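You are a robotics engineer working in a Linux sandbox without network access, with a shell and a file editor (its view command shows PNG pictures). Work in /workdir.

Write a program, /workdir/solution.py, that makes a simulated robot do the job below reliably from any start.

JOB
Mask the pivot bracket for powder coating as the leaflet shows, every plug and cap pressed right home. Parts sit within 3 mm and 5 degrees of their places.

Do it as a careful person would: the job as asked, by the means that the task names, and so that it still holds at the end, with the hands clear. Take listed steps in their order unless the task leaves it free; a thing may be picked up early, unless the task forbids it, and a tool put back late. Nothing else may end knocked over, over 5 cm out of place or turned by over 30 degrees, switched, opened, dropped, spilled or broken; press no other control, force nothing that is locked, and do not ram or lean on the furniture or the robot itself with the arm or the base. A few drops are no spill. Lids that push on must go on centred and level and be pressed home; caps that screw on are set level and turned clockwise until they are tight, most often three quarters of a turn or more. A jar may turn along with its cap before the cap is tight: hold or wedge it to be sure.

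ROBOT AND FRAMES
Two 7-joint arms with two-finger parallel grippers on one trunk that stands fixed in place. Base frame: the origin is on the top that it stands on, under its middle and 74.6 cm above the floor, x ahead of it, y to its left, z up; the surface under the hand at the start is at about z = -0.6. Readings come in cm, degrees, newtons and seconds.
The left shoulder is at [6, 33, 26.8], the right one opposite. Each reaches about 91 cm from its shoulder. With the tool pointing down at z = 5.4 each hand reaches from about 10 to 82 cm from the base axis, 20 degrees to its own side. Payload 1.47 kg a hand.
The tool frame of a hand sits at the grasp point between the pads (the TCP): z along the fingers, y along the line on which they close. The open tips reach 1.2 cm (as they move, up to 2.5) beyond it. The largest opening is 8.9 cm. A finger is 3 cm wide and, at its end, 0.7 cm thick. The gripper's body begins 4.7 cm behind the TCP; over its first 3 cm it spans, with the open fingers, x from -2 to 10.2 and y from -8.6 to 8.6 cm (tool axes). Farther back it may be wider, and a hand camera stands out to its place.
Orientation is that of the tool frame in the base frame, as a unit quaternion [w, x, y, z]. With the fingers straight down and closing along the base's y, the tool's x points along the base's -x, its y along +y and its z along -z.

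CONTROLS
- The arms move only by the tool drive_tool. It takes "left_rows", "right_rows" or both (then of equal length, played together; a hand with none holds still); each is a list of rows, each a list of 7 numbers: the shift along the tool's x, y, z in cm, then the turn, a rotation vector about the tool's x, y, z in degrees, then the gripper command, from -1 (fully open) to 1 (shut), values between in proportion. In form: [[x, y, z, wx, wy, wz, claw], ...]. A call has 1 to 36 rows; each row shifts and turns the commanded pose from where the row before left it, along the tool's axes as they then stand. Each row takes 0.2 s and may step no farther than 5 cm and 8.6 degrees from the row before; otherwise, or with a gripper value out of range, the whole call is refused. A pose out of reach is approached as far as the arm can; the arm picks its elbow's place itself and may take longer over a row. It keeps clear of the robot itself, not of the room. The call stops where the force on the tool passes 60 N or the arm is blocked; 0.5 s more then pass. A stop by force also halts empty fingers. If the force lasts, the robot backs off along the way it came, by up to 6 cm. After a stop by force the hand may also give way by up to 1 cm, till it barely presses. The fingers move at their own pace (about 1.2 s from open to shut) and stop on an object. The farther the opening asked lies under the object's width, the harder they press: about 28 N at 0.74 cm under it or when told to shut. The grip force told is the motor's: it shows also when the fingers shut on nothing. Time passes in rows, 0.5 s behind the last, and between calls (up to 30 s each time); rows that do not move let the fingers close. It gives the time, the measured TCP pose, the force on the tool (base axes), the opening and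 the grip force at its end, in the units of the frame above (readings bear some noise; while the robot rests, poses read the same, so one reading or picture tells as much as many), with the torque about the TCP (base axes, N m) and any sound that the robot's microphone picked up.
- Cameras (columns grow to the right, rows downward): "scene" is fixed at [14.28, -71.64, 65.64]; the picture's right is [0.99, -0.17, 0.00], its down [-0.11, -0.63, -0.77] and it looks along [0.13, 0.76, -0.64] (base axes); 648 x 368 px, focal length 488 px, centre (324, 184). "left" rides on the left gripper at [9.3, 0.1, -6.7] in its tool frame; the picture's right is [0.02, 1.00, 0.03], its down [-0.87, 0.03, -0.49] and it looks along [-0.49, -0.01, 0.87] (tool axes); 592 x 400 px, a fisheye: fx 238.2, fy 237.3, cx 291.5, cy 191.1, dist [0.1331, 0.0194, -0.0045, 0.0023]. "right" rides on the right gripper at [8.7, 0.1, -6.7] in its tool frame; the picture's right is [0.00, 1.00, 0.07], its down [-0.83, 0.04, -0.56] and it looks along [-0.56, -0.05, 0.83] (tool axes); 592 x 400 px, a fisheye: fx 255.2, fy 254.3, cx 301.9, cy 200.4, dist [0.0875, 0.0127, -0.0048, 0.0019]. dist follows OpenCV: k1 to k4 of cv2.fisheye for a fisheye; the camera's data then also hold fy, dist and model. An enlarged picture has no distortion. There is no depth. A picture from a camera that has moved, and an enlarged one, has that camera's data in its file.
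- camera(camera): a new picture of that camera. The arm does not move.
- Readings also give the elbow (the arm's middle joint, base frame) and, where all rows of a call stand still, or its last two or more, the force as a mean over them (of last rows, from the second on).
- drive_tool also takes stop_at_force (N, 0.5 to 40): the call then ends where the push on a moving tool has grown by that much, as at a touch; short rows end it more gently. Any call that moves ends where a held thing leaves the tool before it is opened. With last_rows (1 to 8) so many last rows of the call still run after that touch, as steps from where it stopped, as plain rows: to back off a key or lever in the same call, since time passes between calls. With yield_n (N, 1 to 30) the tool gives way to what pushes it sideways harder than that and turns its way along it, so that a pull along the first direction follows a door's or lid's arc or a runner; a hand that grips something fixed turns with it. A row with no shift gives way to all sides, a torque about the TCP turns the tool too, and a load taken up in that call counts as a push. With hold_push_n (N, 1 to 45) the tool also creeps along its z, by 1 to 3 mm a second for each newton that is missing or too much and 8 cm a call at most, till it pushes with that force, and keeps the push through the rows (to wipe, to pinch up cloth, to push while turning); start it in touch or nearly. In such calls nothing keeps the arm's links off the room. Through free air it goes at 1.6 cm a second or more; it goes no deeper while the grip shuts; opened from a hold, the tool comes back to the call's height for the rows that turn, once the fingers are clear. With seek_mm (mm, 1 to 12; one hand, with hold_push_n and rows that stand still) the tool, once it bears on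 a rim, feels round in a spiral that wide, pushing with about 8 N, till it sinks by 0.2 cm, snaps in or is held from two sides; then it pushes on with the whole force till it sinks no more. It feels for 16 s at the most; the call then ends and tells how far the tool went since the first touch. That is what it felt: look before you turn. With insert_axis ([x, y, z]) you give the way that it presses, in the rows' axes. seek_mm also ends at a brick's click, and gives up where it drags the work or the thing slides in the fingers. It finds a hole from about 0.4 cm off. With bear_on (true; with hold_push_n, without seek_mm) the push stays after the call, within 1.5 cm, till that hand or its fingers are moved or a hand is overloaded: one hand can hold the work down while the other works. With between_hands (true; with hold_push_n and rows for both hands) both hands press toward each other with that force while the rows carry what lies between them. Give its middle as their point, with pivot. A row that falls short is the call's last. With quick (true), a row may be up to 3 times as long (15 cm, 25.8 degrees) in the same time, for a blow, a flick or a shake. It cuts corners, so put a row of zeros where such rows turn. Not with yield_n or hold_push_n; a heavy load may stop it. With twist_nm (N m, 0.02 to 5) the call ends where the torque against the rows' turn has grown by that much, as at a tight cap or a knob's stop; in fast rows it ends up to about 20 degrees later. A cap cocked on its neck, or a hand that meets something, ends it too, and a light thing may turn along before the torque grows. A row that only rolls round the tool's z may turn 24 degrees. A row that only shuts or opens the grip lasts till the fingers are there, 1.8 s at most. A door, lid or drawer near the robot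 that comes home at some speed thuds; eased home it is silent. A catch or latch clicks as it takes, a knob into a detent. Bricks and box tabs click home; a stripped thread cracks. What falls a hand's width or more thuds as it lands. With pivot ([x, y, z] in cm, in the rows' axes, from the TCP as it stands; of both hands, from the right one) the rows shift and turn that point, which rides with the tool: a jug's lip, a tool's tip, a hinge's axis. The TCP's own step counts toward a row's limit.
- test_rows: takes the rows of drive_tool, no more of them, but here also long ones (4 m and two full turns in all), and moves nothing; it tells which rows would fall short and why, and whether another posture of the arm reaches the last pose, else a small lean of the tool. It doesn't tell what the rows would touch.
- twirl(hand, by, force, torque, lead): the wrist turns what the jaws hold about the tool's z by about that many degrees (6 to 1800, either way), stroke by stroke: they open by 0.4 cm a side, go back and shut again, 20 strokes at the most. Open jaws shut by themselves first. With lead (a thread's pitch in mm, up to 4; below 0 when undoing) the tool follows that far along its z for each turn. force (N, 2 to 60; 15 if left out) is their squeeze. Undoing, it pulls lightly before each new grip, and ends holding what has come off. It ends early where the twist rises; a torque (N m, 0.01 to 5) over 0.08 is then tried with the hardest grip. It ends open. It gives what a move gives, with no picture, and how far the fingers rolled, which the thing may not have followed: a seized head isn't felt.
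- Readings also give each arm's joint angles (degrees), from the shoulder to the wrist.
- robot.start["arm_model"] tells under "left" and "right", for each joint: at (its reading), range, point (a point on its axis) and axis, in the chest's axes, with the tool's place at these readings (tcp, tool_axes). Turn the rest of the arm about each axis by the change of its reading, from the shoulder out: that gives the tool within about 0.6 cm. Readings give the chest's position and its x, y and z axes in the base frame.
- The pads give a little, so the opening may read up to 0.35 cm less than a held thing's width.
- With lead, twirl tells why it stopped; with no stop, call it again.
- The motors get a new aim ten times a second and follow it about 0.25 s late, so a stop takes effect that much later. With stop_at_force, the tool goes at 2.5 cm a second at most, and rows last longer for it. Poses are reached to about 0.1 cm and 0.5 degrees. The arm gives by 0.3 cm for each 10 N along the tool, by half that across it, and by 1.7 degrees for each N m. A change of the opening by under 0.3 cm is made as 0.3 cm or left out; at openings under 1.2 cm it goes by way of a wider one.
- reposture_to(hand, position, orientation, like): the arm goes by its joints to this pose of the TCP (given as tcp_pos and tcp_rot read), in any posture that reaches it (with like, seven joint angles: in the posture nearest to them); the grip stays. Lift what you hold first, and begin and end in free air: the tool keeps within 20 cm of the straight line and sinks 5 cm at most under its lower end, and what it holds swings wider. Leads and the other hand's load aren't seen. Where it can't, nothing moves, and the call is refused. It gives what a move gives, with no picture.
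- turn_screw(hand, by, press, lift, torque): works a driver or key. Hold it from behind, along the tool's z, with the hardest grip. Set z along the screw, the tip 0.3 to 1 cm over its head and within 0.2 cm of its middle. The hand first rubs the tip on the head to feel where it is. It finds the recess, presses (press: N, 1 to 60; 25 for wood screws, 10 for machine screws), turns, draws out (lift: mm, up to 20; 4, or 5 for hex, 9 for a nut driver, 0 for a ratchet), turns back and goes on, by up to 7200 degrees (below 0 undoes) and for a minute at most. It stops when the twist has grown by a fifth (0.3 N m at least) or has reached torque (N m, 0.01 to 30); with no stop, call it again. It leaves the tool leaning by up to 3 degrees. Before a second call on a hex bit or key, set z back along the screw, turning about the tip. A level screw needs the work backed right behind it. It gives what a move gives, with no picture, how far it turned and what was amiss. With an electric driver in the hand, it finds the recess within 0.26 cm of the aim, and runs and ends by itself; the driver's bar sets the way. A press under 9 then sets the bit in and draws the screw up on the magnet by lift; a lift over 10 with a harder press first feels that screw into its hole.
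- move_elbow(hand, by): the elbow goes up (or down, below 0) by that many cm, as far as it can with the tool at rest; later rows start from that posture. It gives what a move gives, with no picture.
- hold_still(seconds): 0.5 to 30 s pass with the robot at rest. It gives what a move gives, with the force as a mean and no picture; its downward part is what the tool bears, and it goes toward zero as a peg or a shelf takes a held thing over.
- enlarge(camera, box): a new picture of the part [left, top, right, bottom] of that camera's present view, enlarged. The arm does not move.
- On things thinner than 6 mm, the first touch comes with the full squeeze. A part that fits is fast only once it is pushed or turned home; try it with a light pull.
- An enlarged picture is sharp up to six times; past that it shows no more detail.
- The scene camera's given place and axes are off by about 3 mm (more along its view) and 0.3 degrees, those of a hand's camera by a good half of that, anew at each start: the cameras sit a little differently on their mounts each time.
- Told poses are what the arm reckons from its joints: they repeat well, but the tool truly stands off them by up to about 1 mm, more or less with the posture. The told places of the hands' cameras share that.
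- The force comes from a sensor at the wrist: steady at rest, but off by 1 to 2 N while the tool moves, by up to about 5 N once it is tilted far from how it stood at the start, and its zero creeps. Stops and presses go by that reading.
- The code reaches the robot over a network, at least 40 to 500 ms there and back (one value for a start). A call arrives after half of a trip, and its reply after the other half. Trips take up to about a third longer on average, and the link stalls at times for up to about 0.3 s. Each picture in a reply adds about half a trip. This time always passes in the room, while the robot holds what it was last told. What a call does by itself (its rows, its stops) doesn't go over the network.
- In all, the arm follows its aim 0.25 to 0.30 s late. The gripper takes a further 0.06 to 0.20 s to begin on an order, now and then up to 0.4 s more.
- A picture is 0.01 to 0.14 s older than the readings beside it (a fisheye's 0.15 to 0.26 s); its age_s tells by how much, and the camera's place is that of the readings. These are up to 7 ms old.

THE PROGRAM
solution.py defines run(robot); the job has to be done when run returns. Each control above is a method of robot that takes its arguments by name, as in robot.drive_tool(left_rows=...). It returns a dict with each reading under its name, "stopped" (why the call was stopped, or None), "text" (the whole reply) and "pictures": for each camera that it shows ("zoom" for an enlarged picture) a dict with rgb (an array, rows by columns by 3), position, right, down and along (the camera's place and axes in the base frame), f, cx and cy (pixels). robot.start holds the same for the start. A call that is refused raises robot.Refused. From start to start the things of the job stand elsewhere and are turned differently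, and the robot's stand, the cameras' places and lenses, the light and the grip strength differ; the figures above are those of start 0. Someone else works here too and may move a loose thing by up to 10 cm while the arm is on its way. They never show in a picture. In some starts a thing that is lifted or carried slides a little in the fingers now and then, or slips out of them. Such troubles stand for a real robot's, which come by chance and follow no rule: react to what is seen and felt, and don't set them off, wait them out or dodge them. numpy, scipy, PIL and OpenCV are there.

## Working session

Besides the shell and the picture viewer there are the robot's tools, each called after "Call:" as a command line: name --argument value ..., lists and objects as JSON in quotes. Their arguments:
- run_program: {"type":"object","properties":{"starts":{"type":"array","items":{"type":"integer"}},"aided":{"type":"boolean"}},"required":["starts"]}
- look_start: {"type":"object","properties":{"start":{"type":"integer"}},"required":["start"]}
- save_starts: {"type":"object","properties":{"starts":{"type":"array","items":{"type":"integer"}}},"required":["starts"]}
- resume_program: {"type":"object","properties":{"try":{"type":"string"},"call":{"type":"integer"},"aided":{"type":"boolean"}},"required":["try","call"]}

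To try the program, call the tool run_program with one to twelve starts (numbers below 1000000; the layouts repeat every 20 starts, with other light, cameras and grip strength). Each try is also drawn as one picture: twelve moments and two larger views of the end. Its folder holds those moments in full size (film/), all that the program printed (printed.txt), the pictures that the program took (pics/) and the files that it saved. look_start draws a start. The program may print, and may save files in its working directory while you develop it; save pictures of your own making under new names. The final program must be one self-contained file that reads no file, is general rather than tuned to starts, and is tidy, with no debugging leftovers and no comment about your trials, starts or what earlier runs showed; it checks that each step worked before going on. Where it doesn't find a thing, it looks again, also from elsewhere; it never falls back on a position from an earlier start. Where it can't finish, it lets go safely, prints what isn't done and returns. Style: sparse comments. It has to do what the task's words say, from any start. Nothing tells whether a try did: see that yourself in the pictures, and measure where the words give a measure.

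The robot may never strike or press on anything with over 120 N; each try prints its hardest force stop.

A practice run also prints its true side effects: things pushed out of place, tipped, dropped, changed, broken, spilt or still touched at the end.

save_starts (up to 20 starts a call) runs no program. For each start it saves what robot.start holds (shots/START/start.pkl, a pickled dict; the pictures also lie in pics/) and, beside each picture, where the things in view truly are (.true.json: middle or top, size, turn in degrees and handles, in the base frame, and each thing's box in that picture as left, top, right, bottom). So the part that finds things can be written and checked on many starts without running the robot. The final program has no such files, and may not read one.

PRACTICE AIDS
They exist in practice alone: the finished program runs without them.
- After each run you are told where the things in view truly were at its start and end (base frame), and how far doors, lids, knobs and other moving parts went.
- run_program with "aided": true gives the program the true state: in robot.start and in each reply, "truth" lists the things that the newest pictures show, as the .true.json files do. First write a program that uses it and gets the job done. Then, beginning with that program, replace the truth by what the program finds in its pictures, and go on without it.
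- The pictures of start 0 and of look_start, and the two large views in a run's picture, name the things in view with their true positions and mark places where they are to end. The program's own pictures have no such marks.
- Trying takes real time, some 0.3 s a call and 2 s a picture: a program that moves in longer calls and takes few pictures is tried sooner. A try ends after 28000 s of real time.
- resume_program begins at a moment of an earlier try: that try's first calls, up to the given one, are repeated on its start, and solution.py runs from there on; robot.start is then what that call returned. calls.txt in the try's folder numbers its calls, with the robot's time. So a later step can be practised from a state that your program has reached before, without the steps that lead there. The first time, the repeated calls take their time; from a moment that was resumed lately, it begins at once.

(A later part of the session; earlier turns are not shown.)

View /workdir/runs/024_start55/film.png

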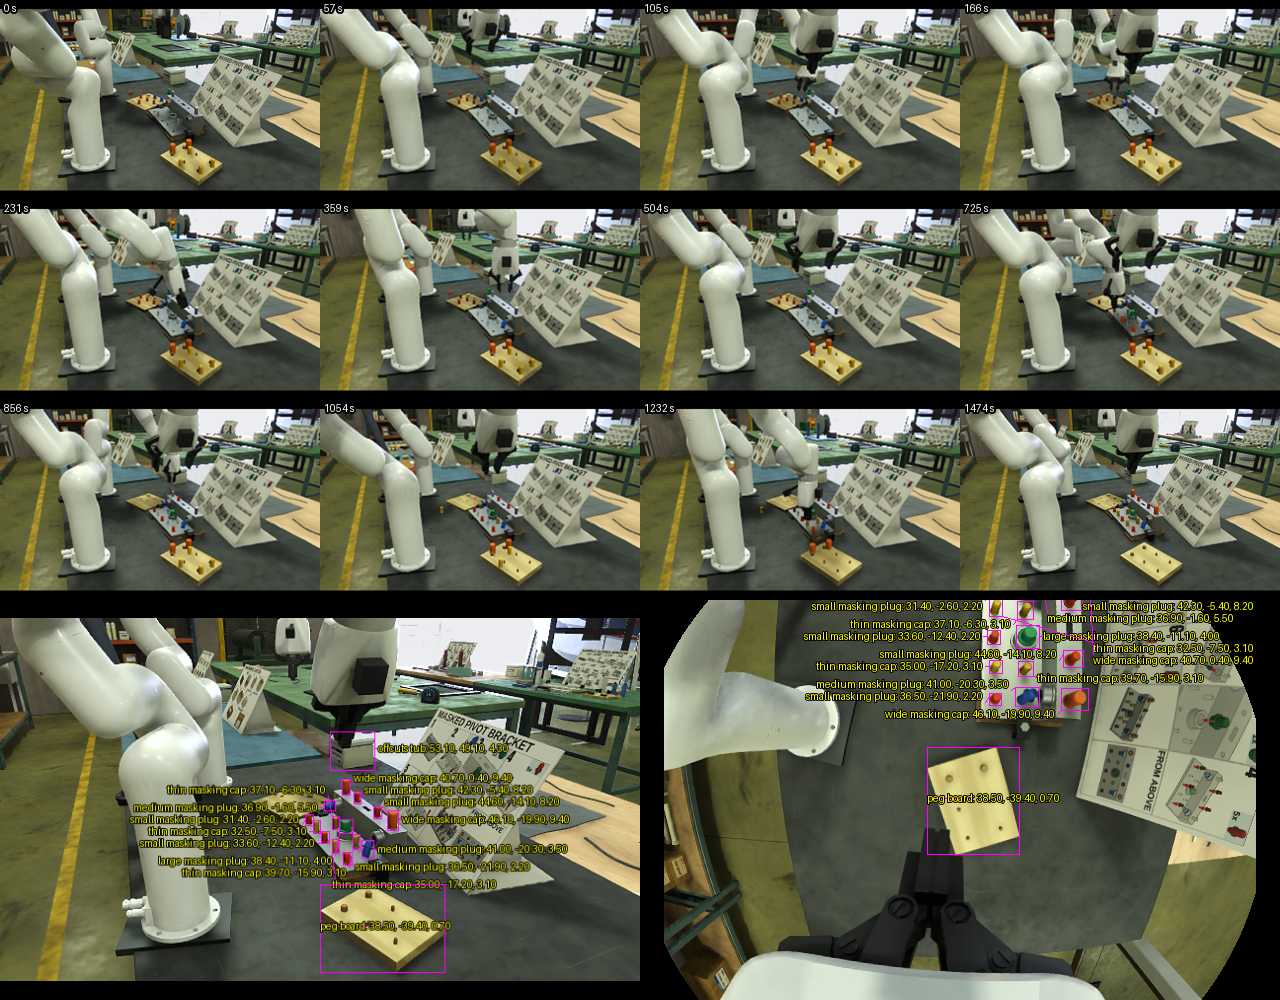

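```bash
cd /workdir && cat src/f_job.py
```

```text
TOUCH_FORCE = 5
ENTRY_FORCE = 17
CAP_FORCE = 28
HOME_FORCE = 50
SQUEEZE = {BLUE: 0.9, GREEN: 0.9, RED: 0.9, YELLOW: 0.45, ORANGE: 0.6}
SURVEYS = [[(40, 100), (10, 110)], [(42, -40), (20, 60), (-4, 140)]]
NUDGES = np.array([(0, 0), (0, 0), (1, 0), (-1, 0), (0.5, 0.9), (0.5, -0.9),
                   (2, 0), (-2, 0), (-0.5, 0.9), (-0.5, -0.9)])


class Job:
    def __init__(self, robot):
        self.robot = robot
        self.arms = [Arm(robot, 'left'), Arm(robot, 'right')]
        self.bench = self.held = None
        self.frames, self.palettes = {}, {}
        self.troubles, self.laid = [], []

    @staticmethod
    def rest_pose(arm):
        return arm.viewpoint(np.array([32, 35 * arm.sign, 0]), -100 * arm.sign, 20, 42)

    def rest(self):
        arm, pose = self.arm, self.rest_pose(self.arm)
        route = arm.route(*pose, 30)
        arm.follow(route if arm.can(route) else route[:1])
        arm.unwind(*pose)
        arm.move(arm.route(*pose, 30))

    def use(self, arm):
        if arm is not self.arm:
            self.rest()
        self.arm = arm
        if self.bench:
            self.bench.bracket = self.frames.get(arm, self.bench.bracket)

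    def go(self, tcp, yaw, tilt):
        route = Planner(self.arm, self.bench).route(tcp, yaw, tilt)
        if not self.arm.can(route):
            self.rest()
            route = Planner(self.arm, self.bench).route(tcp, yaw, tilt)
            if not self.arm.can(route):
                raise Miss('a pose is out of reach')
        self.arm.move(route)

    def overview(self, y, yaw):
        """A whole picture and two enlarged ones from high over a strip of the bench."""
        arm = self.arm
        arm.set_opening(WIDE_OPEN)
        arm.move(arm.route(*arm.viewpoint(np.array([32, y * arm.sign, 0]), -yaw * arm.sign, 20, 42), 30))
        return arm, arm.snapshot(), [arm.zoom(np.array([x, (y + 1) * arm.sign, 0]), 19) for x in (17, 45)]

    def calibrate_hand(self, frame):
        """Finds the bracket in this arm's own reckoning, by sight and by a touch on its wall."""
        arm, views, middle = self.arm, [], frame.world([0, 0, 3])
        arm.set_opening(0)
        for yaw, tilt in ((20, 30), (90, 10), (160, -25), (160, 5)):
            arm.move(arm.route(*arm.viewpoint(middle, frame.yaw - arm.sign * yaw, tilt, 27), 20))
            views.append(arm.zoom(middle, 14))
        frame, _ = search_bracket(views, np.append(frame.origin, frame.yaw), (4, 4, 1, 10))
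        frame, _, agree = calibrate(views, frame)
        if agree < 0.5:
            raise Miss('the bracket is not seen clearly')
        top = frame.world([5.2, 0, 6 + TIP])
        arm.move(arm.route(top + 1.2 * Z, frame.yaw - arm.sign * 160, 0, 16))
        if not arm.feel(top - Z):
            raise Miss('the bracket is not where it was seen')
        self.frames[arm], arm.mount, _ = calibrate(views, frame, arm.tcp[2] - 6 - TIP)

    def find_bracket(self, round_):
        shots = []
        for arm in self.arms:
            self.arm = arm
            self.rest()
        for arm in self.arms:
            self.use(arm)
            shots += [self.overview(y, yaw) for y, yaw in ((42, 50), (35, 100), (10, 110 + 15 * round_))]
            frame, score = search_bracket([whole for _, whole, _ in shots])
            if score < 0.6 or round_:
                shots.append(self.overview(-4, 140))
                frame, score = search_bracket([whole for _, whole, _ in shots])
            self.calibrate_hand(frame)
        self.bench = Bench(self.frames[self.arm], [-Z] + [arm.shoulder * [1, 1, 0] - Z for arm in self.arms])
        for arm in self.arms:
            own = [tile for owner, _, tiles in shots if owner is arm for tile in tiles]
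            self.palettes[arm] = Palette(own, self.bench)
        self.take_stock(shots)

    def take_stock(self, shots):
        bench = self.bench
        for arm, whole, tiles in shots:
            for view in [whole] + tiles:
                view.correct(arm.mount)
        wholes, palettes = [s[1] for s in shots], [self.palettes[s[0]] for s in shots]
        bench.find_furniture(wholes)
        known, bench.boards = bench.boards, {}
        bench.find_board(PLUG_BOARD, wholes, palettes, [(8, 60), (-56, 56), (0, 81)])
        bench.find_board(PEG_BOARD, wholes, palettes, [(8, 60), (-56, 56), (0, 171)])
        bench.boards = {**known, **bench.boards}
        bench.parts = []
        bench.note([part for arm, _, tiles in shots for tile in tiles
                    for part in find_parts(tile, self.palettes[arm], bench)], 1.3)

    def survey(self, round_):
        """Looks over the whole bench, from other sides each round."""
        shots = []
        for arm in sorted(self.arms, key=lambda a: a is not self.arm):
            self.use(arm)
            shots += [self.overview(y, yaw) for y, yaw in SURVEYS[round_ % 2]]
        self.take_stock(shots)

    def close_view(self, spot, other=None):
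        """A picture of a spot from nearby; from another side than an earlier view, if one is given."""
        arm, bench, poses = self.arm, self.bench, []
        for aside in range(-150, 151, 30):
            for tilt in (25, 10, -5, -20, 50):
                yaw = arm.bearing(spot) + aside
                if not other or between(tool_axes(yaw, tilt - 25)[:, 2], spot - other.eye) > 22:
                    cost = abs(yaw - arm.yaw) / 90 + abs(aside * arm.sign + 60) / 200 + abs(tilt - 15) / 25
                    poses.append((cost - 0.5 * (tilt == 25), arm.viewpoint(spot, yaw, tilt, 25)))
        arm.set_opening(3)
        planner, hand = Planner(arm, bench), Hand(0, 3)
        for _, (tcp, yaw, tilt) in sorted(poses, key=lambda p: p[0]):
            if hand.risk(bench, tcp[None], tool_axes(yaw, tilt))[0] == 0 and planner.strain(tcp, yaw, tilt, 2) < 2:
                self.go(tcp, yaw, tilt)
                return arm.zoom(spot, 12)
        raise Miss('there is no viewpoint')

    def look_closely(self, spot):
        """Places the parts and boards round a spot from two viewpoints."""
        bench, palette = self.bench, self.palettes[self.arm]
        views = [self.close_view(spot)]
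        views.append(self.close_view(spot, views[0]))
        for half, frame in list(bench.boards.items()):
            (x, y, _), yaw = frame.origin, frame.yaw
            near = [(x - 1.5, x + 1.5), (y - 1.5, y + 1.5), (yaw - 9, yaw + 9)]
            far = [(x - 12, x + 12), (y - 12, y + 12), (0, 171)]
            in_view = (np.abs(frame.local(spot)[:2]) - half).max() < 3
            if in_view and not bench.find_board(half, views, [palette] * 2, near):
                bench.find_board(half, views + [self.arm.snapshot()], [palette] * 3, far)
        found = []
        for view, other in (views, views[::-1]):
            for part in find_parts(view, palette, bench):
                if any(view.spacing(part.centre, p.centre) < 0.6 for p in found):
                    continue
                if other.shows(part.centre):
                    images = [palette.strength(v, part.kind) for v in (view, other)]
                    part = settle_pose(part.options, [view, other], images)
                else:
                    part.score = 0.41
                if part.score > 0.4:
                    found.append(part)

        def outdated(part):
            surroundings = part.centre + 2 * np.r_[np.eye(3), -np.eye(3)]
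            return (all(view.shows(surroundings).all() for view in views) or norm(part.centre - spot) < 3
                    or any(norm((part.centre - new.centre)[:2]) < 1.2 for new in found))

        bench.parts = [part for part in bench.parts if not outdated(part)]
        bench.note(found, 1.0)

    def pick(self, part, hand, pose):
        arm, (tcp, yaw, tilt) = self.arm, pose
        arm.grips_tried.append((part.centre, yaw, tilt))
        arm.set_opening(hand.opening)
        self.go(tcp + 5 * Z, yaw, tilt)
        view = arm.zoom(part.centre, 3.5)
        image = self.palettes[arm].strength(view, part.kind)
        seen = refine(part, [view], [image], at_rest(part, 0.005, 0.1), WIDE_SEARCH)
        if seen.score < 0.45 or norm(seen.centre - part.centre) > 0.5 or between(seen.axis, part.axis) > 12:
            raise Miss('the part has moved')
        swing = 0 if part.upright else wrap(heading(seen.axis) - heading(part.axis))
        tcp = seen.centre + turn(Z * swing) @ (tcp - part.centre)
        arm.move([(tcp + 3.8 * Z, arm.yaw + swing, tilt)])
        if arm.feel(tcp + 2 * Z) or (arm.feel(tcp) and arm.tcp[2] > tcp[2] + 0.25):
            raise Miss('the fingers met something')
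        held = seen.in_tool(arm.tcp, arm.axes)
        askew = by_ends(held) and abs(held.axis[1]) < 0.93
        arm.grip(0 if askew else hand.width - (0.45 if by_ends(held) else SQUEEZE[part.kind]))
        if not arm.holding or not (askew or -0.55 < arm.opening - hand.width < 0.3):
            arm.grip(hand.opening)
            raise Miss('the grip missed')
        self.held = held.posed(held.centre * [1, 0, 1], held.axis * ([1, 1, 1] if by_ends(held) else [1, 0, 1]))
        self.bench.parts.remove(part)
        arm.grips_tried.pop()
        arm.shift(2.5 * Z, 0.5)
        if not by_ends(held):
            lifted = self.see_held(arm.zoom(seen.centre + 2.5 * Z, 5), self.held.axis)
            if lifted.score > 0.45 and norm(lifted.nose - self.held.nose) > 0.7:
                self.held = lifted
                raise Miss('the part has slid in the fingers')

    def see_held(self, view, taken_axis, lean=None):
        """The held part in the tool's frame as a picture shows it, even if it has slid down."""
        arm, kind = self.arm, self.held.kind
        # The bright plate bleeds into the outline of a part in the fingers' shade.
        brush = cv2.getStructuringElement(cv2.MORPH_ELLIPSE, (5, 5) if kind is YELLOW else (3, 3))
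        image = cv2.dilate(self.palettes[arm].purity(view, kind), brush)
        if not kind.is_plug:
            view = view.squashed(np.clip(arm.opening / 2 / kind.radius, 0.5, 1))

        def fit(drop, lean):
            guess = self.held.carried(arm.tcp - drop * Z, arm.axes)
            sight = unit(guess.centre - view.eye)

            def priors(centre, axis):
                slide = centre - guess.centre
                return np.r_[slide / 0.3, slide @ sight / 0.02, (centre - arm.tcp) @ arm.axes[:, 1] / 0.03,
                             (axis @ arm.axes - taken_axis) / np.radians([lean, 0.3, lean])]

            return refine(guess, [view], [image], priors, WIDE_SEARCH).in_tool(arm.tcp, arm.axes)

        part = fit(0, lean or (1.5 if kind.is_plug else 0.3))
        if not lean and (part.score < 0.5 or norm((part.centre - self.held.centre)[::2]) > 0.2):
            def merit(p):
                return p.score - 0.5 * norm((arm.axes @ (p.centre - self.held.centre))[:2]) + 0.1 * (p is part)

            return max([part] + [fit(drop, 6) for drop in np.arange(0, 2.5, 0.25)], key=merit)
        return part

    def inspect(self, taken_axis):
        """Sees the held part and the bracket in one picture; gives the bracket's frame."""
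        arm, frame = self.arm, self.bench.bracket
        guess = self.held.carried(arm.tcp, arm.axes)
        view = arm.zoom(guess.nose, 6)
        part = self.see_held(view, taken_axis)
        if not arm.holding or part.score < 0.3:
            raise Miss('the part has slipped')
        self.held = part
        shift, _ = fit_edges([view], bracket_edges, lambda x: Frame(frame.origin + x, frame.yaw),
                             lambda x: np.append(x / 0.06, x @ guess.axis / 0.04),
                             np.zeros(3), (0.3, 0.15, 0.1, 0.06), [guess] + self.bench.all_parts())
        return Frame(frame.origin + shift, frame.yaw)

    def approach(self):
        """Brings the held part in front of a free seat and gives that seat."""
        for _ in range(2):
            planner = Planner(self.arm, self.bench)
            placed = planner.placing(self.held, planner.seat_goals(self.held.kind))
            if placed:
                _, seat, (tcp, yaw, tilt) = placed
                self.go(tcp - (HOVER + seat.entry) * seat.part(self.bench.bracket).axis, yaw, tilt)
                return seat
            self.rest()
        raise Miss('no seat can be reached with this grip')

    def start_plug(self, seat, mouth, way):
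        """Pushes a plug in till it holds, from where its nose is at the mouth; tells whether it does."""
        arm = self.arm
        bias, snaps, goal, home = arm.force, arm.snaps, mouth + 0.8 * way, mouth + seat.stroke * way
        if arm.push(goal, way, TOUCH_FORCE, bias) > 0.72 or arm.push(goal, way, ENTRY_FORCE, bias) > 0.45:
            return False
        hand = Hand(2 * BLUE.radius, 2 * BLUE.radius + 0.7)
        has_room = np.isfinite(hand.risk(self.bench, home[None], arm.axes, seat)[0])
        if seat.kind is BLUE and arm.snaps == snaps and has_room:
            arm.push(home + 0.25 * way, way, HOME_FORCE - 4, bias)
        return True

    def start_cap(self, seat, mouth, way):
        """Likewise for a cap. One that lands on its rim gives in the light grip, which only a picture shows."""
        arm, before = self.arm, self.held
        bias, sight = arm.force, unit(before.centre - arm.lens.eye)
        short = arm.push(mouth + 0.6 * way, way, 2 * TOUCH_FORCE, bias)
        after = self.see_held(arm.zoom(before.carried(arm.tcp, arm.axes).nose, 6), before.axis, 6)
        moved = max(norm((after.at(s) - before.at(s))[::2]) for s in (0, 2 * seat.kind.half))
        if moved > 0.3 or after.score < 0.4 * before.score:
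            self.held = after
            raise Miss('the part has slid in the fingers')
        if short + moved > 0.35:
            if sight @ before.axis > 0.4:
                # The touch tells what one picture can't: how far from the camera the cap is held.
                before.centre += sight * np.clip((short - 0.57) / (sight @ before.axis), -0.2, 0.2)
            return False
        arm.grip(0)
        hand = Hand(2 * seat.kind.radius, 2 * seat.kind.radius + 0.7)
        depths = np.linspace(seat.entry, seat.stroke, 5)
        free = np.isfinite(hand.risk(self.bench, mouth + depths[:, None] * way, arm.axes, seat))
        arm.push(mouth + depths[free].max(initial=seat.entry) * way, way, CAP_FORCE, bias)
        return True

    def insert(self):
        """Starts the held part on a free seat and lets go of it; gives the seat and its frame."""
        arm, taken, kind = self.arm, self.held, self.held.kind
        seat, planned = self.approach(), taken
        for _ in range(len(NUDGES)):
            frame = self.inspect(taken.axis)
            way = seat.part(frame).axis
            if norm(self.held.centre - taken.centre) > 0.9 or between(self.held.axis, taken.axis) > 15:
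                raise Miss('the part has slid in the fingers')
            if between(arm.axes @ self.held.axis, way) > 4 or norm(self.held.nose - planned.nose) > 0.5:
                seat, planned = self.approach(), self.held
                continue
            hover, snaps = (arm.aim, arm.yaw, arm.tilt), arm.snaps
            nudges = 0.17 * NUDGES if kind.is_plug else 0.1 * NUDGES + [0.04, 0]
            nudge = nudges[seat.tries % len(NUDGES)] @ [unit(np.cross(arm.axes[:, 1], way)), arm.axes[:, 1]]
            seat.tries += 1
            mouth = seat.part(frame, 0).nose - arm.axes @ self.held.nose + nudge
            holds = (self.start_plug if kind.is_plug else self.start_cap)(seat, mouth, way)
            arm.relax()
            if holds:
                arm.grip(2 * kind.radius + 0.7)
                self.held, seat.filled, seat.snapped = None, True, arm.snaps > snaps
                arm.shift(-0.3 * way, 0.5)
                return seat, frame
            arm.move([hover], 0.5)
        raise Miss('the part does not go on')

    def seated(self, seat, frame):
        """Whether a part is seen on a seat from where the hand is."""
        view = self.arm.zoom(seat.part(frame).centre, 4)
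        image, mouth = self.palettes[self.arm].purity(view, seat.kind), seat.part(frame, 0).nose
        for depth in np.arange(seat.stroke, 0, -0.5):
            guess = seat.part(frame, depth)
            guess = Part(seat.kind, guess.centre, guess.axis, sunk=seat.kind.is_plug)

            def priors(centre, axis):
                return np.r_[np.cross(centre - mouth, axis) / 0.03, (axis - guess.axis) / np.radians(3),
                             centre - guess.centre]

            part = refine(guess, [view], [image], priors)
            if part.score > 0.45 and between(part.axis, guess.axis) < 25:
                return True
        return False

    def lost(self, seat):
        """Notes that a seat's part has to be looked for round it."""
        seat.empty()
        self.bench.parts.append(seat.part(self.bench.bracket))
        return Miss('the part is not on its seat')

    def press(self, seat, frame):
        """Presses a started part home with the shut fingers and feels how far it stands out."""
        arm, bench = self.arm, self.bench
        home = seat.part(frame)
        way, hand = home.axis, Hand(0, 0)
        seat.presses += 1
        if home.upright:
            goal = home.at(0) + TIP * Z
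            liked = frame.yaw - arm.sign * 130
            yaws = sorted(arm.bearing(goal) + np.arange(-150, 151, 15), key=lambda yaw: abs(wrap(yaw - liked)))
            yaw = min(yaws, key=lambda yaw: hand.risk(bench, goal[None], tool_axes(yaw, 0), seat)[0])
        else:
            goal, yaw = home.at(0) + 1.2 * Z - (PAD - 0.1) * way, frame.yaw + 180
        start = goal - (seat.stroke + 0.3) * way
        over = start + (2 if home.upright else 4) * Z
        self.go(over, yaw, 0)
        if arm.opening < 1.9:
            arm.grip(3)
        if not seat.snapped and not self.seated(seat, frame):
            arm.set_opening(3)
            self.go(*arm.viewpoint(home.centre, frame.yaw - arm.sign * 150, 0, 25))
            if not self.seated(seat, frame):
                raise self.lost(seat)
            self.go(over, yaw, 0)
        arm.grip(0)
        arm.move([(start, arm.yaw, 0)], 1)
        bias, snaps = arm.force, arm.snaps
        if not arm.feel(goal + 0.45 * way):
            raise self.lost(seat)
        if not seat.snapped or (goal - arm.tcp) @ way > 0.3:
            arm.push(goal + 0.5 * way, way, HOME_FORCE, bias)
        arm.push(goal + 0.5 * way, way, 12, bias)
        proud = (goal - arm.tcp) @ way
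        arm.relax()
        arm.move([(start, arm.yaw, 0)], 1)
        if proud < -0.4:
            raise self.lost(seat)
        seat.snapped |= arm.snaps > snaps
        seat.pressed = proud < 0.3 if seat.snapped else proud < 0.1 and seat.presses > 1
        if not seat.pressed:
            raise Miss('the part stands %.1f mm proud' % (10 * proud))

    def lay_down(self, away_from=None):
        arm = self.arm
        for _ in range(2):
            planner = Planner(arm, self.bench)
            placed = planner.placing(self.held, planner.free_goals(self.held.carried(arm.tcp, arm.axes), away_from))
            if placed:
                tcp, yaw, tilt = placed[2]
                self.go(tcp + 3 * Z, yaw, tilt)
                return self.let_go(tcp - 0.4 * Z)
            self.rest()
        raise Miss('there is no room to lay the part down')

    def let_go(self, lowest):
        """Lowers the held part till it touches and opens the fingers."""
        arm = self.arm
        arm.feel(lowest)
        arm.relax()
        arm.grip(arm.opening + 1.4)
        self.bench.parts.append(self.held.carried(arm.tcp, arm.axes))
        self.laid.append(self.bench.parts[-1].centre)
        self.held = None
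        arm.shift(4 * Z, 1)

    def trouble_at(self, spot, arm=None):
        return sum(norm(spot - where) < 2.5 and arm in (None, who) for where, who in self.troubles)

    def urgency(self, part):
        """Parts that have fallen on the bracket come first, those that gave trouble last."""
        on_bracket = block(self.bench.bracket, (-7, -13, 0), (7, 13, 9))(part.centre) < 0
        return 2 * on_bracket + 0.5 * part.upright + part.centre[0] / 200 - self.trouble_at(part.centre)

    def fit_one(self, rough):
        """Takes the part seen at about this place to its seat, or else to a better place."""
        bench, kind, spot = self.bench, rough.kind, rough.centre

        def effort(arm):
            reach = norm((spot - arm.shoulder)[:2])
            return reach > 74, abs(reach - 30) - 7 * (arm is self.arm) + 22 * self.trouble_at(spot, arm)

        self.use(min(self.arms, key=effort))
        if abs(self.arm.joints[2]) > 60 or self.arm.joints[5] < 0:
            self.rest()
        self.troubles.append((spot, self.arm))
        self.look_closely(spot)
        near = [p for p in bench.parts if p.kind is kind and norm(p.centre - spot) < 6]
        if not near:
            raise Miss('the part is no longer there')
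        part = min(near, key=lambda p: norm(p.centre - spot))
        planner = Planner(self.arm, bench)
        direct = planner.plan(part, planner.seat_goals(kind), 12)
        moved_before = any(norm(part.centre - place) < 4 for place in self.laid)
        if not direct or (direct[0] > 7 and not moved_before):
            in_the_way = sorted(bench.parts, key=lambda p: norm(p.centre - part.centre))
            for other in in_the_way[:1 if direct else 3]:
                if norm(other.centre - part.centre) < 6:
                    goals = planner.free_goals(other, part.centre)
                    detour = planner.plan(other, goals, direct[0] - 1 if direct else 18)
                    if detour:
                        self.pick(other, *detour[1:])
                        return self.lay_down(part.centre)
        if not direct:
            raise Miss('the part cannot be taken from here')
        self.pick(part, *direct[1:])
        self.press(*self.insert())

    def recover(self):
        """Takes the load off the hand, lays down what it still holds and takes it out of the way."""
        arm = self.arm
        for tries_left in (2, 1, 0):
            arm.relax()
            arm.follow([(arm.aim + 4 * Z, arm.yaw, arm.tilt)], 1)
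            if self.held and not arm.holding:
                self.bench.parts.append(self.held.posed(np.append(arm.tcp[:2], self.bench.table + 1), X))
                self.held = None
            if not self.held:
                break
            with contextlib.suppress(Miss, self.robot.Refused):
                if tries_left:
                    self.lay_down()
                else:
                    self.let_go(np.append(arm.tcp[:2], self.bench.table))
        with contextlib.suppress(Miss, self.robot.Refused):
            self.rest()

    def attempt(self, step, *arguments):
        """Does a step and tells whether it worked."""
        try:
            step(*arguments)
            return True
        except (Miss, self.robot.Refused):
            self.recover()
            return False

    def fit_all(self, kind):
        bench, surveys = self.bench, 0
        seats = [seat for seat in bench.seats if seat.kind is kind]
        for _ in range(14 + 4 * len(seats)):
            started = [seat for seat in seats if seat.filled and not seat.pressed and seat.presses < 4]
            loose = [part for part in bench.parts if part.kind is kind and self.trouble_at(part.centre) < 5]
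            if started:
                self.attempt(self.press, started[0], bench.bracket)
            elif all(seat.filled for seat in seats) or (not loose and surveys > 3):
                return
            elif loose:
                if self.attempt(self.fit_one, max(loose, key=self.urgency)):
                    self.troubles.pop()
            else:
                self.attempt(self.survey, surveys)
                surveys += 1


def run(robot):
    job = Job(robot)
    if not any(job.attempt(job.find_bracket, round_) for round_ in range(3)):
        print('Not done: the bracket was not found.')
        return
    for kind in KINDS:
        job.fit_all(kind)
    job.attempt(job.rest)
    for seat in job.bench.seats:
        if not seat.pressed:
            print('Not done: a %s has no %s pressed home.' % (seat.name, seat.kind.name))
```

```bash
cd /workdir && cat dev/exp.py; cat dev/pic.py; cat dev/show.sh; cat dev/miss.sh; ls runs/024_start55/pics | sed -n 1,140p | tr '\n' ' '; cat src/*.py dev/exp.py > solution.py
```

```text
import pickle,time,traceback,functools
np.set_printoptions(suppress=True,linewidth=250,precision=2)
_run=run
def run(robot):
    F=open('out.txt','w');G={'t':0,'job':None,'truth':{}}
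    def P(*a): print('%4.0f'%G['t'],*a,file=F,flush=True)
    def fmt(x):
        if isinstance(x,Part): return f"<{x.kind.name} {x.centre} tilt {between(x.axis,-Z):.0f} h {heading(x.axis):.0f} s{x.score:.2f}>"
        if isinstance(x,Seat): return f"<{x.name} {x.local.centre[:2]}>"
        if isinstance(x,Frame): return f"<F {x.origin} {x.yaw:.1f}>"
        if isinstance(x,Hand): return f"<H {x.width:.1f} {x.opening:.1f}>"
        if isinstance(x,Kind): return x.name
        if isinstance(x,(tuple,list)): return '('+' '.join(fmt(y) for y in x)+')'
        if isinstance(x,float): return '%.2f'%x
        return str(x)
    def tr(c,kind):
        T=[t for t in G.get('last',[]) if t['name']==kind.name.replace(' ',' masking ')]
        if not T: return ''
        t=min(T,key=lambda t:np.linalg.norm(t['centre']-c));return f"true-est {t['centre']-c} tilt {t['tilt']}"
    def hook(cls,name,after=None,before=None):
        f=getattr(cls,name)
        def g(self,*a,**k):
            if cls is Job: G['job']=self
            b=before(self,*a) if before else None;t0=time.process_time()
            try: r=f(self,*a,**k)
            except Miss as e:
                if not hasattr(e,'told'): e.told=1;P('MISS in',name,':',e,'|',self.arm.tcp,self.arm.yaw,self.arm.tilt,self.arm.joints,self.arm.opening,self.arm.squeeze,[f.name for f in traceback.extract_tb(e.__traceback__) if f.name!='g'])
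                raise
            except robot.Refused as e:
                if not hasattr(e,'told'): e.told=1;P('MISS REFUSED',name,e)
                raise
            if after: after(self,r,b,time.process_time()-t0,*a)
            return r
        setattr(cls,name,g)
    def rd(self,r,b,dt,reply):
        G['t']=reply['clock'];G['last']=reply.get('truth',[])
        h=[l for l in reply['text'].split('\n') if l.startswith('heard')]
        st=reply.get('stopped')
        if h or (st and 'as was asked' not in st): P('   !',h,(st or '')[:90],'F',self.force)
        j=G['job'];G['elbow']=min(G.get('elbow',99),reply[self.side+'_elbow'][2])
        if j and j.held is not None and self is j.arm:
            T=[t for t in G['last'] if t['name']==j.held.kind.name.replace(' ',' masking ')]
            if T:
                t=min(T,key=lambda t:np.linalg.norm(t['centre']-self.tcp));c=(t['centre']-self.tcp)@self.axes
                e=t['tilt']-between(self.axes@j.held.axis,-Z)
                if np.linalg.norm(c)<6 and ('h' not in G or np.linalg.norm(c-G['h'][0])>0.17 or abs(e-G['h'][1])>3):
                    if 'h' in G: self.squeeze>2 and P('     slid',c-G['h0'],'tilt err %.0f'%e,'F',self.force,self.opening,self.squeeze)
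                    else: G['h0']=c
                    G['h']=c,e
        else: G.pop('h',None)
        if 'trace' in G: G['trace'].append((self.tcp,self.force))
    hook(Arm,'read',rd)
    def pb(self,*a): G['trace']=[]
    def pa(self,r,b,dt,goal,way,force,bias):
        T=G.pop('trace');flat=np.eye(3)-np.outer(way,way)
        if T: P('  push',force,' '.join('%.2f/%.0f'%((goal-p)@way,-(f-bias)@way) for p,f in T if -(f-bias)@way>1.5 or p is T[-1][0]),'lat',(flat@(self.tcp-goal))@self.axes,'%.0fN'%np.linalg.norm(flat@(self.force-bias)))
    hook(Arm,'push',pa,pb)
    hook(Job,'calibrate_hand',lambda s,r,b,dt,f:P('cal',fmt(s.frames[s.arm]),s.arm.mount))
    hook(Job,'take_stock',lambda s,r,b,dt,f:P('stock',fmt(list(s.bench.boards.values())),fmt(s.bench.leaflet),fmt(s.bench.tub),[sum(p.kind is k for p in s.bench.parts) for k in KINDS],'%.0fs'%dt))
    hook(Job,'look_closely',lambda s,r,b,dt,spot:P(' looked',s.arm.side,[sum(p.kind is k for p in s.bench.parts) for k in KINDS],'%.0fs'%dt))
    hook(Planner,'plan',lambda s,r,b,dt,part,goals,bound:P(' plan','seat' if goals and goals[0][2] else 'free',fmt(part),tr(part.centre,part.kind),'->',fmt(r),'%.0fs'%dt))
    hook(Job,'pick',lambda s,r,b,dt,*a:P(' picked',s.held.centre,'lean %.0f'%lean_of(s.held),'w',s.arm.opening,s.arm.squeeze,tr(s.held.carried(s.arm.tcp,s.arm.axes).centre,s.held.kind)))
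    hook(Job,'inspect',lambda s,r,b,dt,tk:P(' inspect <','yaw %.0f tilt %.0f'%(s.arm.yaw,s.arm.tilt),'dheld',s.held.centre-b.centre,'dlean %.1f s%.2f'%(lean_of(s.held)-lean_of(b),s.held.score),'dframe',(r.origin-s.bench.bracket.origin)@s.arm.axes,'w',s.arm.opening,s.arm.squeeze,tr(s.held.carried(s.arm.tcp,s.arm.axes).centre,s.held.kind)),lambda s,tk:s.held)
    hook(Job,'seated',lambda s,r,b,dt,seat,f:P(' seated',r,tr(seat.part(f).centre,seat.kind)))
    hook(Job,'press',lambda s,r,b,dt,seat,f:P(' PRESSED',fmt(seat),tr(seat.part(f).centre,seat.kind)))
    hook(Job,'let_go',lambda s,r,b,dt,l:P(' laid',fmt(s.bench.parts[-1])))
    hook(Job,'insert');hook(Job,'lay_down');hook(Job,'find_bracket');hook(Job,'go');hook(Job,'rest');hook(Job,'survey',None,lambda s,n:P('SURVEY',n))
    hook(Job,'fit_one',None,lambda s,p:P('FIT',fmt(p)))
    hook(Arm,'zoom',lambda s,r,b,dt,*a:G.update(view=r))
    import types,sys
    M=sys.modules['sol']=types.ModuleType('sol')
    for c in (View,Frame,Kind,Part,Palette,Seat,Bench): c.__module__='sol';setattr(M,c.__name__,c)
    def dump(name,*a): pickle.dump(a,open('%s%04d.pkl'%(name,G['t']),'wb'))
    hook(Planner,'plan',lambda s,r,b,dt,part,goals,bound:r is None and not (goals and goals[0][2]) and dump('noplan',s.bench,part,s.arm.side))
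    def sh(s,r,b,dt,view,ax,lean=None):
        if lean: P('  check dnose',r.nose-s.held.nose,'dback',r.at(0)-s.held.at(0),'s%.2f'%r.score,'w',s.arm.opening,s.arm.squeeze)
    hook(Job,'see_held',sh)
    def ins(s,r,b,dt,tk):
        c=s.held.carried(s.arm.tcp,s.arm.axes).centre;T=[t for t in G.get('last',[]) if 'masking' in t['name']]
        dump('ins',G['view'],b,s.held,tk,s.palettes[s.arm],r,T and min(T,key=lambda t:np.linalg.norm(t['centre']-c)))
    hook(Job,'inspect',ins,lambda s,tk:s.held)
    try: _run(robot)
    finally:
        j=G['job']
        if j and j.bench: P('END',sum(s.pressed for s in j.bench.seats),fmt(list(j.frames.values())),'cpu %.0f'%time.process_time(),'elbow',G['elbow'])
# usage: pic.py rundir t0 t1 [t0 t1 ...] -> prints picture files taken in these time spans
import sys,os,re
d=sys.argv[1]; ts=list(map(float,sys.argv[2:]))
calls=[l.split() for l in open(d+'/calls.txt') if re.match(r'\d+ ',l)]
pc=[(float(c[1]),c[3]) for c in calls if c[3] in('enlarge','camera')]
files=sorted([f for f in os.listdir(d+'/pics') if f.endswith('.png') and not f.startswith('000')],key=lambda f:int(f.split('_')[0]))
pc=pc[len(pc)-len(files):]
print(' '.join(d+'/pics/'+f for (t,k),f in zip(pc,files) if any(a<=t<=b for a,b in zip(ts[::2],ts[1::2]))))
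#!/bin/bash
# show.sh run start t0 t1 [width]
awk -v a=$3 -v b=$4 '$1>=a&&$1<=b' /workdir/runs/$1_start$2/out.txt | sed -E 's/(\.[0-9]{2})[0-9]+/\1/g; s/ +/ /g; s/\[ /[/g; s/ \]/]/g; s/true-est/T/' | cut -c1-${5:-190}
#!/bin/bash
for d in /workdir/runs/$1_*; do echo == ${d##*_}; grep -E "MISS|SURVEY|END|thud|stopped" $d/out.txt | sed -E 's/(\.[0-9]{2})[0-9]+/\1/g; s/ +/ /g; s/\[ /[/g; s/ \]/]/g; s/true-est/T/' | cut -c1-${2:-170} | head -${3:-14}; echo "   inspects $(grep -c inspect $d/out.txt) picks $(grep -c picked $d/out.txt) $(grep stock $d/out.txt | head -1 | sed -E 's/.*>\) <[^>]*>//')"; cat $d/printed.txt; done
000_left.json 000_left.png 000_right.json 000_right.png 000_scene.json 000_scene.png 014_left.json 014_left.png 015_zoom.json 015_zoom.png 016_zoom.json 016_zoom.png 018_left.json 018_left.png 019_zoom.json 019_zoom.png 020_zoom.json 020_zoom.png 022_left.json 022_left.png 023_zoom.json 023_zoom.png 024_zoom.json 024_zoom.png 027_zoom.json 027_zoom.png 029_zoom.json 029_zoom.png 033_zoom.json 033_zoom.png 035_zoom.json 035_zoom.png 048_right.json 048_right.png 049_zoom.json 049_zoom.png 050_zoom.json 050_zoom.png 052_right.json 052_right.png 053_zoom.json 053_zoom.png 054_zoom.json 054_zoom.png 057_right.json 057_right.png 058_zoom.json 058_zoom.png 059_zoom.json 059_zoom.png 062_zoom.json 062_zoom.png 064_zoom.json 064_zoom.png 067_zoom.json 067_zoom.png 069_zoom.json 069_zoom.png 081_zoom.json 081_zoom.png 085_zoom.json 085_zoom.png 096_zoom.json 096_zoom.png 1005_zoom.json 1005_zoom.png 1016_zoom.json 1016_zoom.png 1021_zoom.json 1021_zoom.png 1029_zoom.json 1029_zoom.png 1040_zoom.json 1040_zoom.png 1056_zoom.json 1056_zoom.png 1060_zoom.json 1060_zoom.png 106_zoom.json 106_zoom.png 1083_zoom.json 1083_zoom.png 1089_zoom.json 1089_zoom.png 1093_zoom.json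 1093_zoom.png 1101_zoom.json 1101_zoom.png 111_zoom.json 111_zoom.png 1125_zoom.json 1125_zoom.png 1129_zoom.json 1129_zoom.png 1138_zoom.json 1138_zoom.png 1144_zoom.json 1144_zoom.png 1149_zoom.json 1149_zoom.png 1156_zoom.json 1156_zoom.png 1159_zoom.json 1159_zoom.png 1166_zoom.json 1166_zoom.png 1181_zoom.json 1181_zoom.png 1197_zoom.json 1197_zoom.png 1201_zoom.json 1201_zoom.png 1206_zoom.json 1206_zoom.png 1214_zoom.json 1214_zoom.png 1218_zoom.json 1218_zoom.png 1225_zoom.json 1225_zoom.png 1247_zoom.json 1247_zoom.png 1252_zoom.json 1252_zoom.png 1257_zoom.json 1257_zoom.png 1266_zoom.json 1266_zoom.png 1270_zoom.json 1270_zoom.png 1277_zoom.json 1277_zoom.png 1291_zoom.json 1291_zoom.png 1312_zoom.json 1312_zoom.png 1316_zoom.json 1316_zoom.png 1322_zoom.json 1322_zoom.png 
```

```bash
cd /workdir && cat src/e_plan.py
```

```text
HOVER = 1.2


def skin(low, high, spacing):
    """Points on the faces of a box."""
    axes = [np.linspace(a, b, int((b - a) / spacing) + 2) for a, b in zip(low, high)]
    points = np.stack(np.meshgrid(*axes), -1).reshape(-1, 3)
    return points[((points == low) | (points == high)).any(1)]


class Hand:
    """Points on the fingers, as they sweep from an opening to a width, and on the hand behind them."""

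    def __init__(self, width, opening):
        def rim(half, tip, sides):
            corners = [(-half, 0, -1.5), (-half, 0, tip), (half, 0, tip), (half, 0, -1.5)]
            return [np.r_[joined(outline(corners, 0.4))[0], corners] + k * y * Y for y in sides for k in (1, -1)]

        self.width, self.opening, out = width, opening, opening / 2
        self.fingers = np.vstack(rim(PAD, TIP, np.linspace(width / 2, out + 0.6, 3)) + rim(0.8, 1.75, [out + 1.3]))
        self.body = np.vstack([skin((-1.6, -out - 1.9, -3), (1.6, out + 1.9, -1.3), 1.5),
                               skin((-1.6, -out - 5, -6), (1.6, out + 5, -3.6), 2.5),
                               skin((-2.6, -5, -9), (3.2, 5, -4.7), 2.5), skin((-4, -5, -28), (4, 5, -9), 4.5),
                               skin((-5.7, -2.5, -12), (-3, 2.5, -8), 3), skin((7.5, -1.4, -7), (10.4, 1.4, -5.3), 2),
                               skin((3, -1.4, -11), (11.6, 1.4, -7.3), 2)])

    def risk(self, bench, tcps, axes, skip=None):
        """The cost of coming near things at each of some TCP places; infinite where it would touch."""
        grounds, others = bench.grounds(), bench.obstacles(skip)
        tips = tcps[:, None] + self.fingers @ axes.T
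        room = np.minimum(clearance(tips + 0.45 * Z, grounds), clearance(tips, others))
        room[clearance(tips, grounds) < 0.04] = 0
        free = room > 0.1
        if free.any():
            body = tcps[free, None] + self.body @ axes.T
            room[free] = np.minimum(room[free], clearance(body, grounds + others) - 0.6)
        return np.where(room > 0.1, 6 * np.maximum(1 - room / 0.55, 0) ** 2, np.inf)


def side_grips(part, yaw, tilt):
    """TCP places, as shifts along the yaw and upward, at which the pads take a part's barrel; and their costs."""
    kind, axes = part.kind, tool_axes(yaw, tilt)
    lowest = (np.array([[PAD, 0, TIP], [-PAD, 0, TIP]]) @ axes.T)[:, 2].min()
    heights = np.arange(0.06, 3.2, 0.15) - lowest - kind.reach(part.axis, -Z)
    shifts = np.stack(np.meshgrid(np.arange(-4, 4.01, 0.2), heights), -1).reshape(-1, 2)
    axis = part.axis @ axes
    back = (part.at(0) - part.centre - shifts @ [level(yaw), Z]) @ axes

    def depth(offsets):
        points = back[:, None] + offsets
        return np.minimum(PAD - np.abs(points[..., 0]), TIP - points[..., 2])

    barrel = depth(np.linspace(0.2, kind.held, 40)[:, None] * axis) - 0.05
    contact = (barrel > 0).mean(1) * (kind.held - 0.2)
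    chord = np.linspace(-1, 1, 15)[:, None] * np.sqrt(kind.widest ** 2 - kind.radius ** 2) * np.cross(Y, axis)
    cover = PAD * abs(axis[0]) + TIP * axis[2] - back @ axis
    cost = (4 * np.maximum(1.5 - contact, 0) ** 2 + np.maximum(1.0 - barrel.max(1), 0)
            + 2 * np.maximum(cover - 2 * kind.half + (0.9 if kind.is_plug else 0), 0) + 0.02 * np.abs(back[:, 0]))
    good = np.flatnonzero((contact > 0.7) & (barrel.max(1) > 0.2) & (depth(kind.held * axis + chord).max(1) < -0.12))
    good = good[np.argsort(cost[good])]
    return shifts[good], cost[good]


def end_grips(part, yaw, tilt):
    """Likewise for taking a lying part by its two ends, squarely or askew."""
    axes = tool_axes(yaw, tilt)
    lowest = (np.array([[PAD, 0, TIP], [-PAD, 0, TIP]]) @ axes.T)[:, 2].min()
    shifts = np.c_[np.arange(-3, 3.01, 0.2), np.full(31, 0.06 - lowest - part.kind.reach(part.axis, -Z))]
    middle = -(shifts @ [level(yaw), Z]) @ axes
    depth = np.minimum(PAD - np.abs(middle[:, 0]), TIP - middle[:, 2])
    cost = 2 * np.maximum(0.8 - depth, 0) + 0.1 * np.abs(middle[:, 0])
    good = np.flatnonzero(depth > 0.3)
    good = good[np.argsort(cost[good])]
    return shifts[good], cost[good]


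def lean_of(held):
    """The angle of a held part's axis from the fingers' direction toward the camera side."""
    return float(np.degrees(np.arctan2(held.axis[0], held.axis[2])))


def by_ends(held):
    return abs(held.axis[1]) > 0.3


def grip_width(held):
    return held.kind.reach(held.axis, Y) + held.kind.reach(held.axis, -Y) if by_ends(held) else 2 * held.kind.radius


def attitudes(held, axis):
    """The yaws and tilts at which a held part points along an axis."""
    if by_ends(held):
        turned = {tilt: tool_axes(0, tilt) @ held.axis for tilt in (0, -15, 15, -30, 30, 45)}
        found = [(heading(axis) - heading(a), tilt) for tilt, a in turned.items()
                 if max(abs(a[2]), abs(axis[2])) < 0.37]
    elif abs(axis[2]) > 0.97:
        found = [(yaw, -lean_of(held)) for yaw in range(0, 360, 15)]
    else:
        found = [(heading(axis), between(axis, -Z) - lean_of(held)),
                 (heading(axis) + 180, -between(axis, -Z) - lean_of(held))]
    return [(yaw, tilt) for yaw, tilt in found if -47 < tilt < 66]


def tilt_cost(tilt):
    return (tilt / 55) ** 2 if tilt > 0 else (tilt / 36) ** 2 + (tilt / 44) ** 8


class Planner:
    """Chooses how an arm takes a part and how it sets it on a seat or lays it down."""

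    def __init__(self, arm, bench):
        self.arm, self.bench = arm, bench
        self.strains, self.reached = {}, {}

    def route(self, tcp, yaw, tilt):
        """The lowest way to a pose that clears everything, with room for a part in the fingers."""
        hand = Hand(0, max(self.arm.opening, 3))
        points = np.vstack([hand.fingers[::6], hand.body, skin((-3.5, -1.5, 2), (3.5, 1.5, 4.3), 1.5)])
        solids = self.bench.grounds() + self.bench.obstacles()
        best = None
        for over in self.bench.table + np.array([11, 14, 17, 20, 26, 34]):
            poses = self.arm.route(tcp, yaw, tilt, over)
            crossing = self.arm.path(poses[:-1], 2, 10)[len(self.arm.path(poses[:1], 2, 10)) - 1:]
            room = min(clearance(p[:3] + points @ tool_axes(*p[3:]).T, solids) for p in crossing)
            if best is None or room > best[0] + 0.1:
                best = room, poses
            if room > 1.5:
                break
        return best[1]

    def strain(self, tcp, yaw, tilt, bound):
        """The arm's cost of a pose; infinite if that passes a bound or the arm can't get there."""
        key = tuple(np.rint(np.r_[tcp / 2, wrap(yaw), tilt]))
        if key not in self.strains:
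            self.strains[key] = self.arm.strain(tcp, yaw, tilt)
        if self.strains[key] < bound and key not in self.reached:
            self.reached[key] = self.arm.can(self.route(tcp, yaw, tilt))
        return self.strains[key] if self.strains[key] < bound and self.reached[key] else np.inf

    def seat_goals(self, kind):
        frame = self.bench.bracket
        return [(0.7 * seat.rank + 0.06 * seat.tries, seat.part(frame, seat.entry), seat)
                for seat in self.bench.seats if seat.kind is kind and not seat.filled]

    def free_goals(self, part, away_from=None):
        """Poses on the bare table from which a part is easy to take again."""
        bench, arm, kind = self.bench, self.arm, part.kind
        spots = np.array([(x, y, bench.table + 0.5) for x in range(16, 56, 2) for y in range(-46, 47, 2)], float)
        solids = bench.grounds()[1:] + bench.obstacles(part)
        solids += [] if away_from is None else [rod(away_from - 9 * Z, Z, 9, 2)]
        room = np.min([solid(spots) for solid in solids], 0)
        reach = norm((spots - arm.shoulder)[:, :2], axis=1)
        cost = np.abs(reach - 40) / 8 + norm(spots - part.centre, axis=1) / 40 + np.maximum(8 - room, 0) / 2
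        hand, goals, used = Hand(0, 6), [], []
        for k in np.argsort(cost):
            spot = spots[k] - 0.5 * Z
            if len(used) == 3 or room[k] < 4 or any(norm(spot - u) < 8 for u in used):
                continue
            for aside in (-120, -80, -40, 0, 40, 80, 120):
                yaw = arm.bearing(spot) + aside * arm.sign
                if kind is BLUE and not part.upright:
                    again = spot + 4 * Z, yaw + 100, 0
                else:
                    again = spot + 3.5 * Z - 2 * level(yaw), yaw, 55
                if hand.risk(bench, again[0][None], tool_axes(*again[1:]), part)[0] + arm.strain(*again) > 0:
                    continue
                used += [] if used and used[-1] is spot else [spot]
                lying = turn(Z * (yaw - 80 * (kind is BLUE))) @ turn(-Y * kind.rests[0]) @ X
                poses = [(0 if kind is BLUE else 2, lying)] + [(0, -Z)] * (kind is not RED)
                for extra, axis in poses:
                    laid = Part(kind, spot + (kind.reach(axis, -Z) + 0.1) * Z, axis)
                    goals.append((extra + 0.2 * cost[k] + abs(aside + 60) / 300, laid, None))
        return goals

    def placing(self, held, goals, bound=np.inf, part=None):
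        """The cheapest (cost, seat, pose) that brings a held part to one of the goals, if any."""
        hand, best = Hand(grip_width(held), grip_width(held) + 0.7), None
        liked = self.bench.bracket.yaw - self.arm.sign * 130
        options = [(cost + tilt_cost(tilt) + 0.3 * (wrap(yaw - liked) / 90) ** 2 * bool(seat), yaw, tilt, goal, seat)
                   for cost, goal, seat in goals for yaw, tilt in attitudes(held, goal.axis)]
        for cost, yaw, tilt, goal, seat in sorted(options, key=lambda o: o[0]):
            if cost >= bound:
                break
            axes = tool_axes(yaw, tilt)
            tcp = goal.nose - axes @ held.nose if seat else goal.centre - axes @ held.centre
            cost += hand.risk(self.bench, tcp[None], axes, seat or part)[0]
            if cost < bound and seat and not goal.upright:
                cost += hand.risk(self.bench, tcp[None] - (HOVER + seat.entry) * goal.axis, axes, seat)[0]
            if cost < bound:
                cost += self.strain(tcp, yaw, tilt, bound - cost)
            if cost < bound:
                bound, best = cost, (cost, seat, (tcp, yaw, tilt))
        return best

    def picks(self, part, goals):
        """The hand's attitudes for taking a part, each with its own cost and the least of placing it."""
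        if part.upright:
            ways = [(yaw, side_grips, 0) for yaw in range(0, 360, 15)]
        else:
            ways = [(heading(part.axis) + by, end_grips if by % 180 else side_grips, 7 if by % 90 else by % 180 / 90)
                    for by in np.arange(0, 360, 22.5)]
        for yaw, grips, extra in ways:
            aside = wrap(yaw - self.arm.bearing(part.centre)) * self.arm.sign
            for tilt in (-40, -35, -30, -20, -10, 0, 10, 20, 30, 45, 50, 55, 60):
                held = part.in_tool(part.centre, tool_axes(yaw, tilt))
                later = [cost + tilt_cost(t) for cost, goal, _ in goals for _, t in attitudes(held, goal.axis)[:2]]
                if later:
                    tried = sum(norm(spot - part.centre) < 1.5 and abs(wrap(y - yaw)) < 25 and abs(t - tilt) < 18
                                for spot, y, t in self.arm.grips_tried)
                    cost = tilt_cost(tilt) + 0.15 * ((aside + 70) / 90) ** 2 + extra + 2 * tried ** 2
                    yield cost, min(later), yaw, tilt, grips

    def plan(self, part, goals, bound):
        """The cheapest (cost, hand, pose) for taking a part to one of the goals, if any is under a bound."""
        best, hopeless = None, set()
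        for own, later, yaw, tilt, grips in sorted(self.picks(part, goals), key=lambda p: p[0] + p[1]):
            if own + later >= bound:
                break
            shifts, costs = grips(part, yaw, tilt)
            keep = np.flatnonzero(own + later + costs < bound)[:80]
            if not len(keep):
                continue
            axes, tcps = tool_axes(yaw, tilt), part.centre + shifts[keep] @ [level(yaw), Z]
            if own + later + self.arm.strain(tcps[0], yaw, tilt) >= bound:
                continue
            width = grip_width(part.in_tool(part.centre, axes))
            options = []
            for play, extra in ((0.9, 0), (0.5, 0.8)):
                if not options or min(o[0] for o in options) > own + costs[0] + extra:
                    hand = Hand(width, width + play)
                    totals = own + extra + costs[keep] + hand.risk(self.bench, tcps, axes, part)
                    options += [(total, hand, tcp) for total, tcp in zip(totals, tcps)]
            for cost, hand, tcp in sorted(options, key=lambda o: o[0])[:4]:
                held = part.in_tool(tcp, axes)
                key = tuple(np.round(np.r_[held.centre, held.axis], 1))
                cost += np.inf if key in hopeless else self.strain(tcp, yaw, tilt, bound - cost - later)
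                if cost + later >= bound:
                    continue
                placed = self.placing(held, goals, bound - cost, part)
                if placed:
                    best = cost + placed[0], hand, (tcp, yaw, tilt)
                    bound = best[0] - 0.15
                else:
                    hopeless.add(key)
        return best
```

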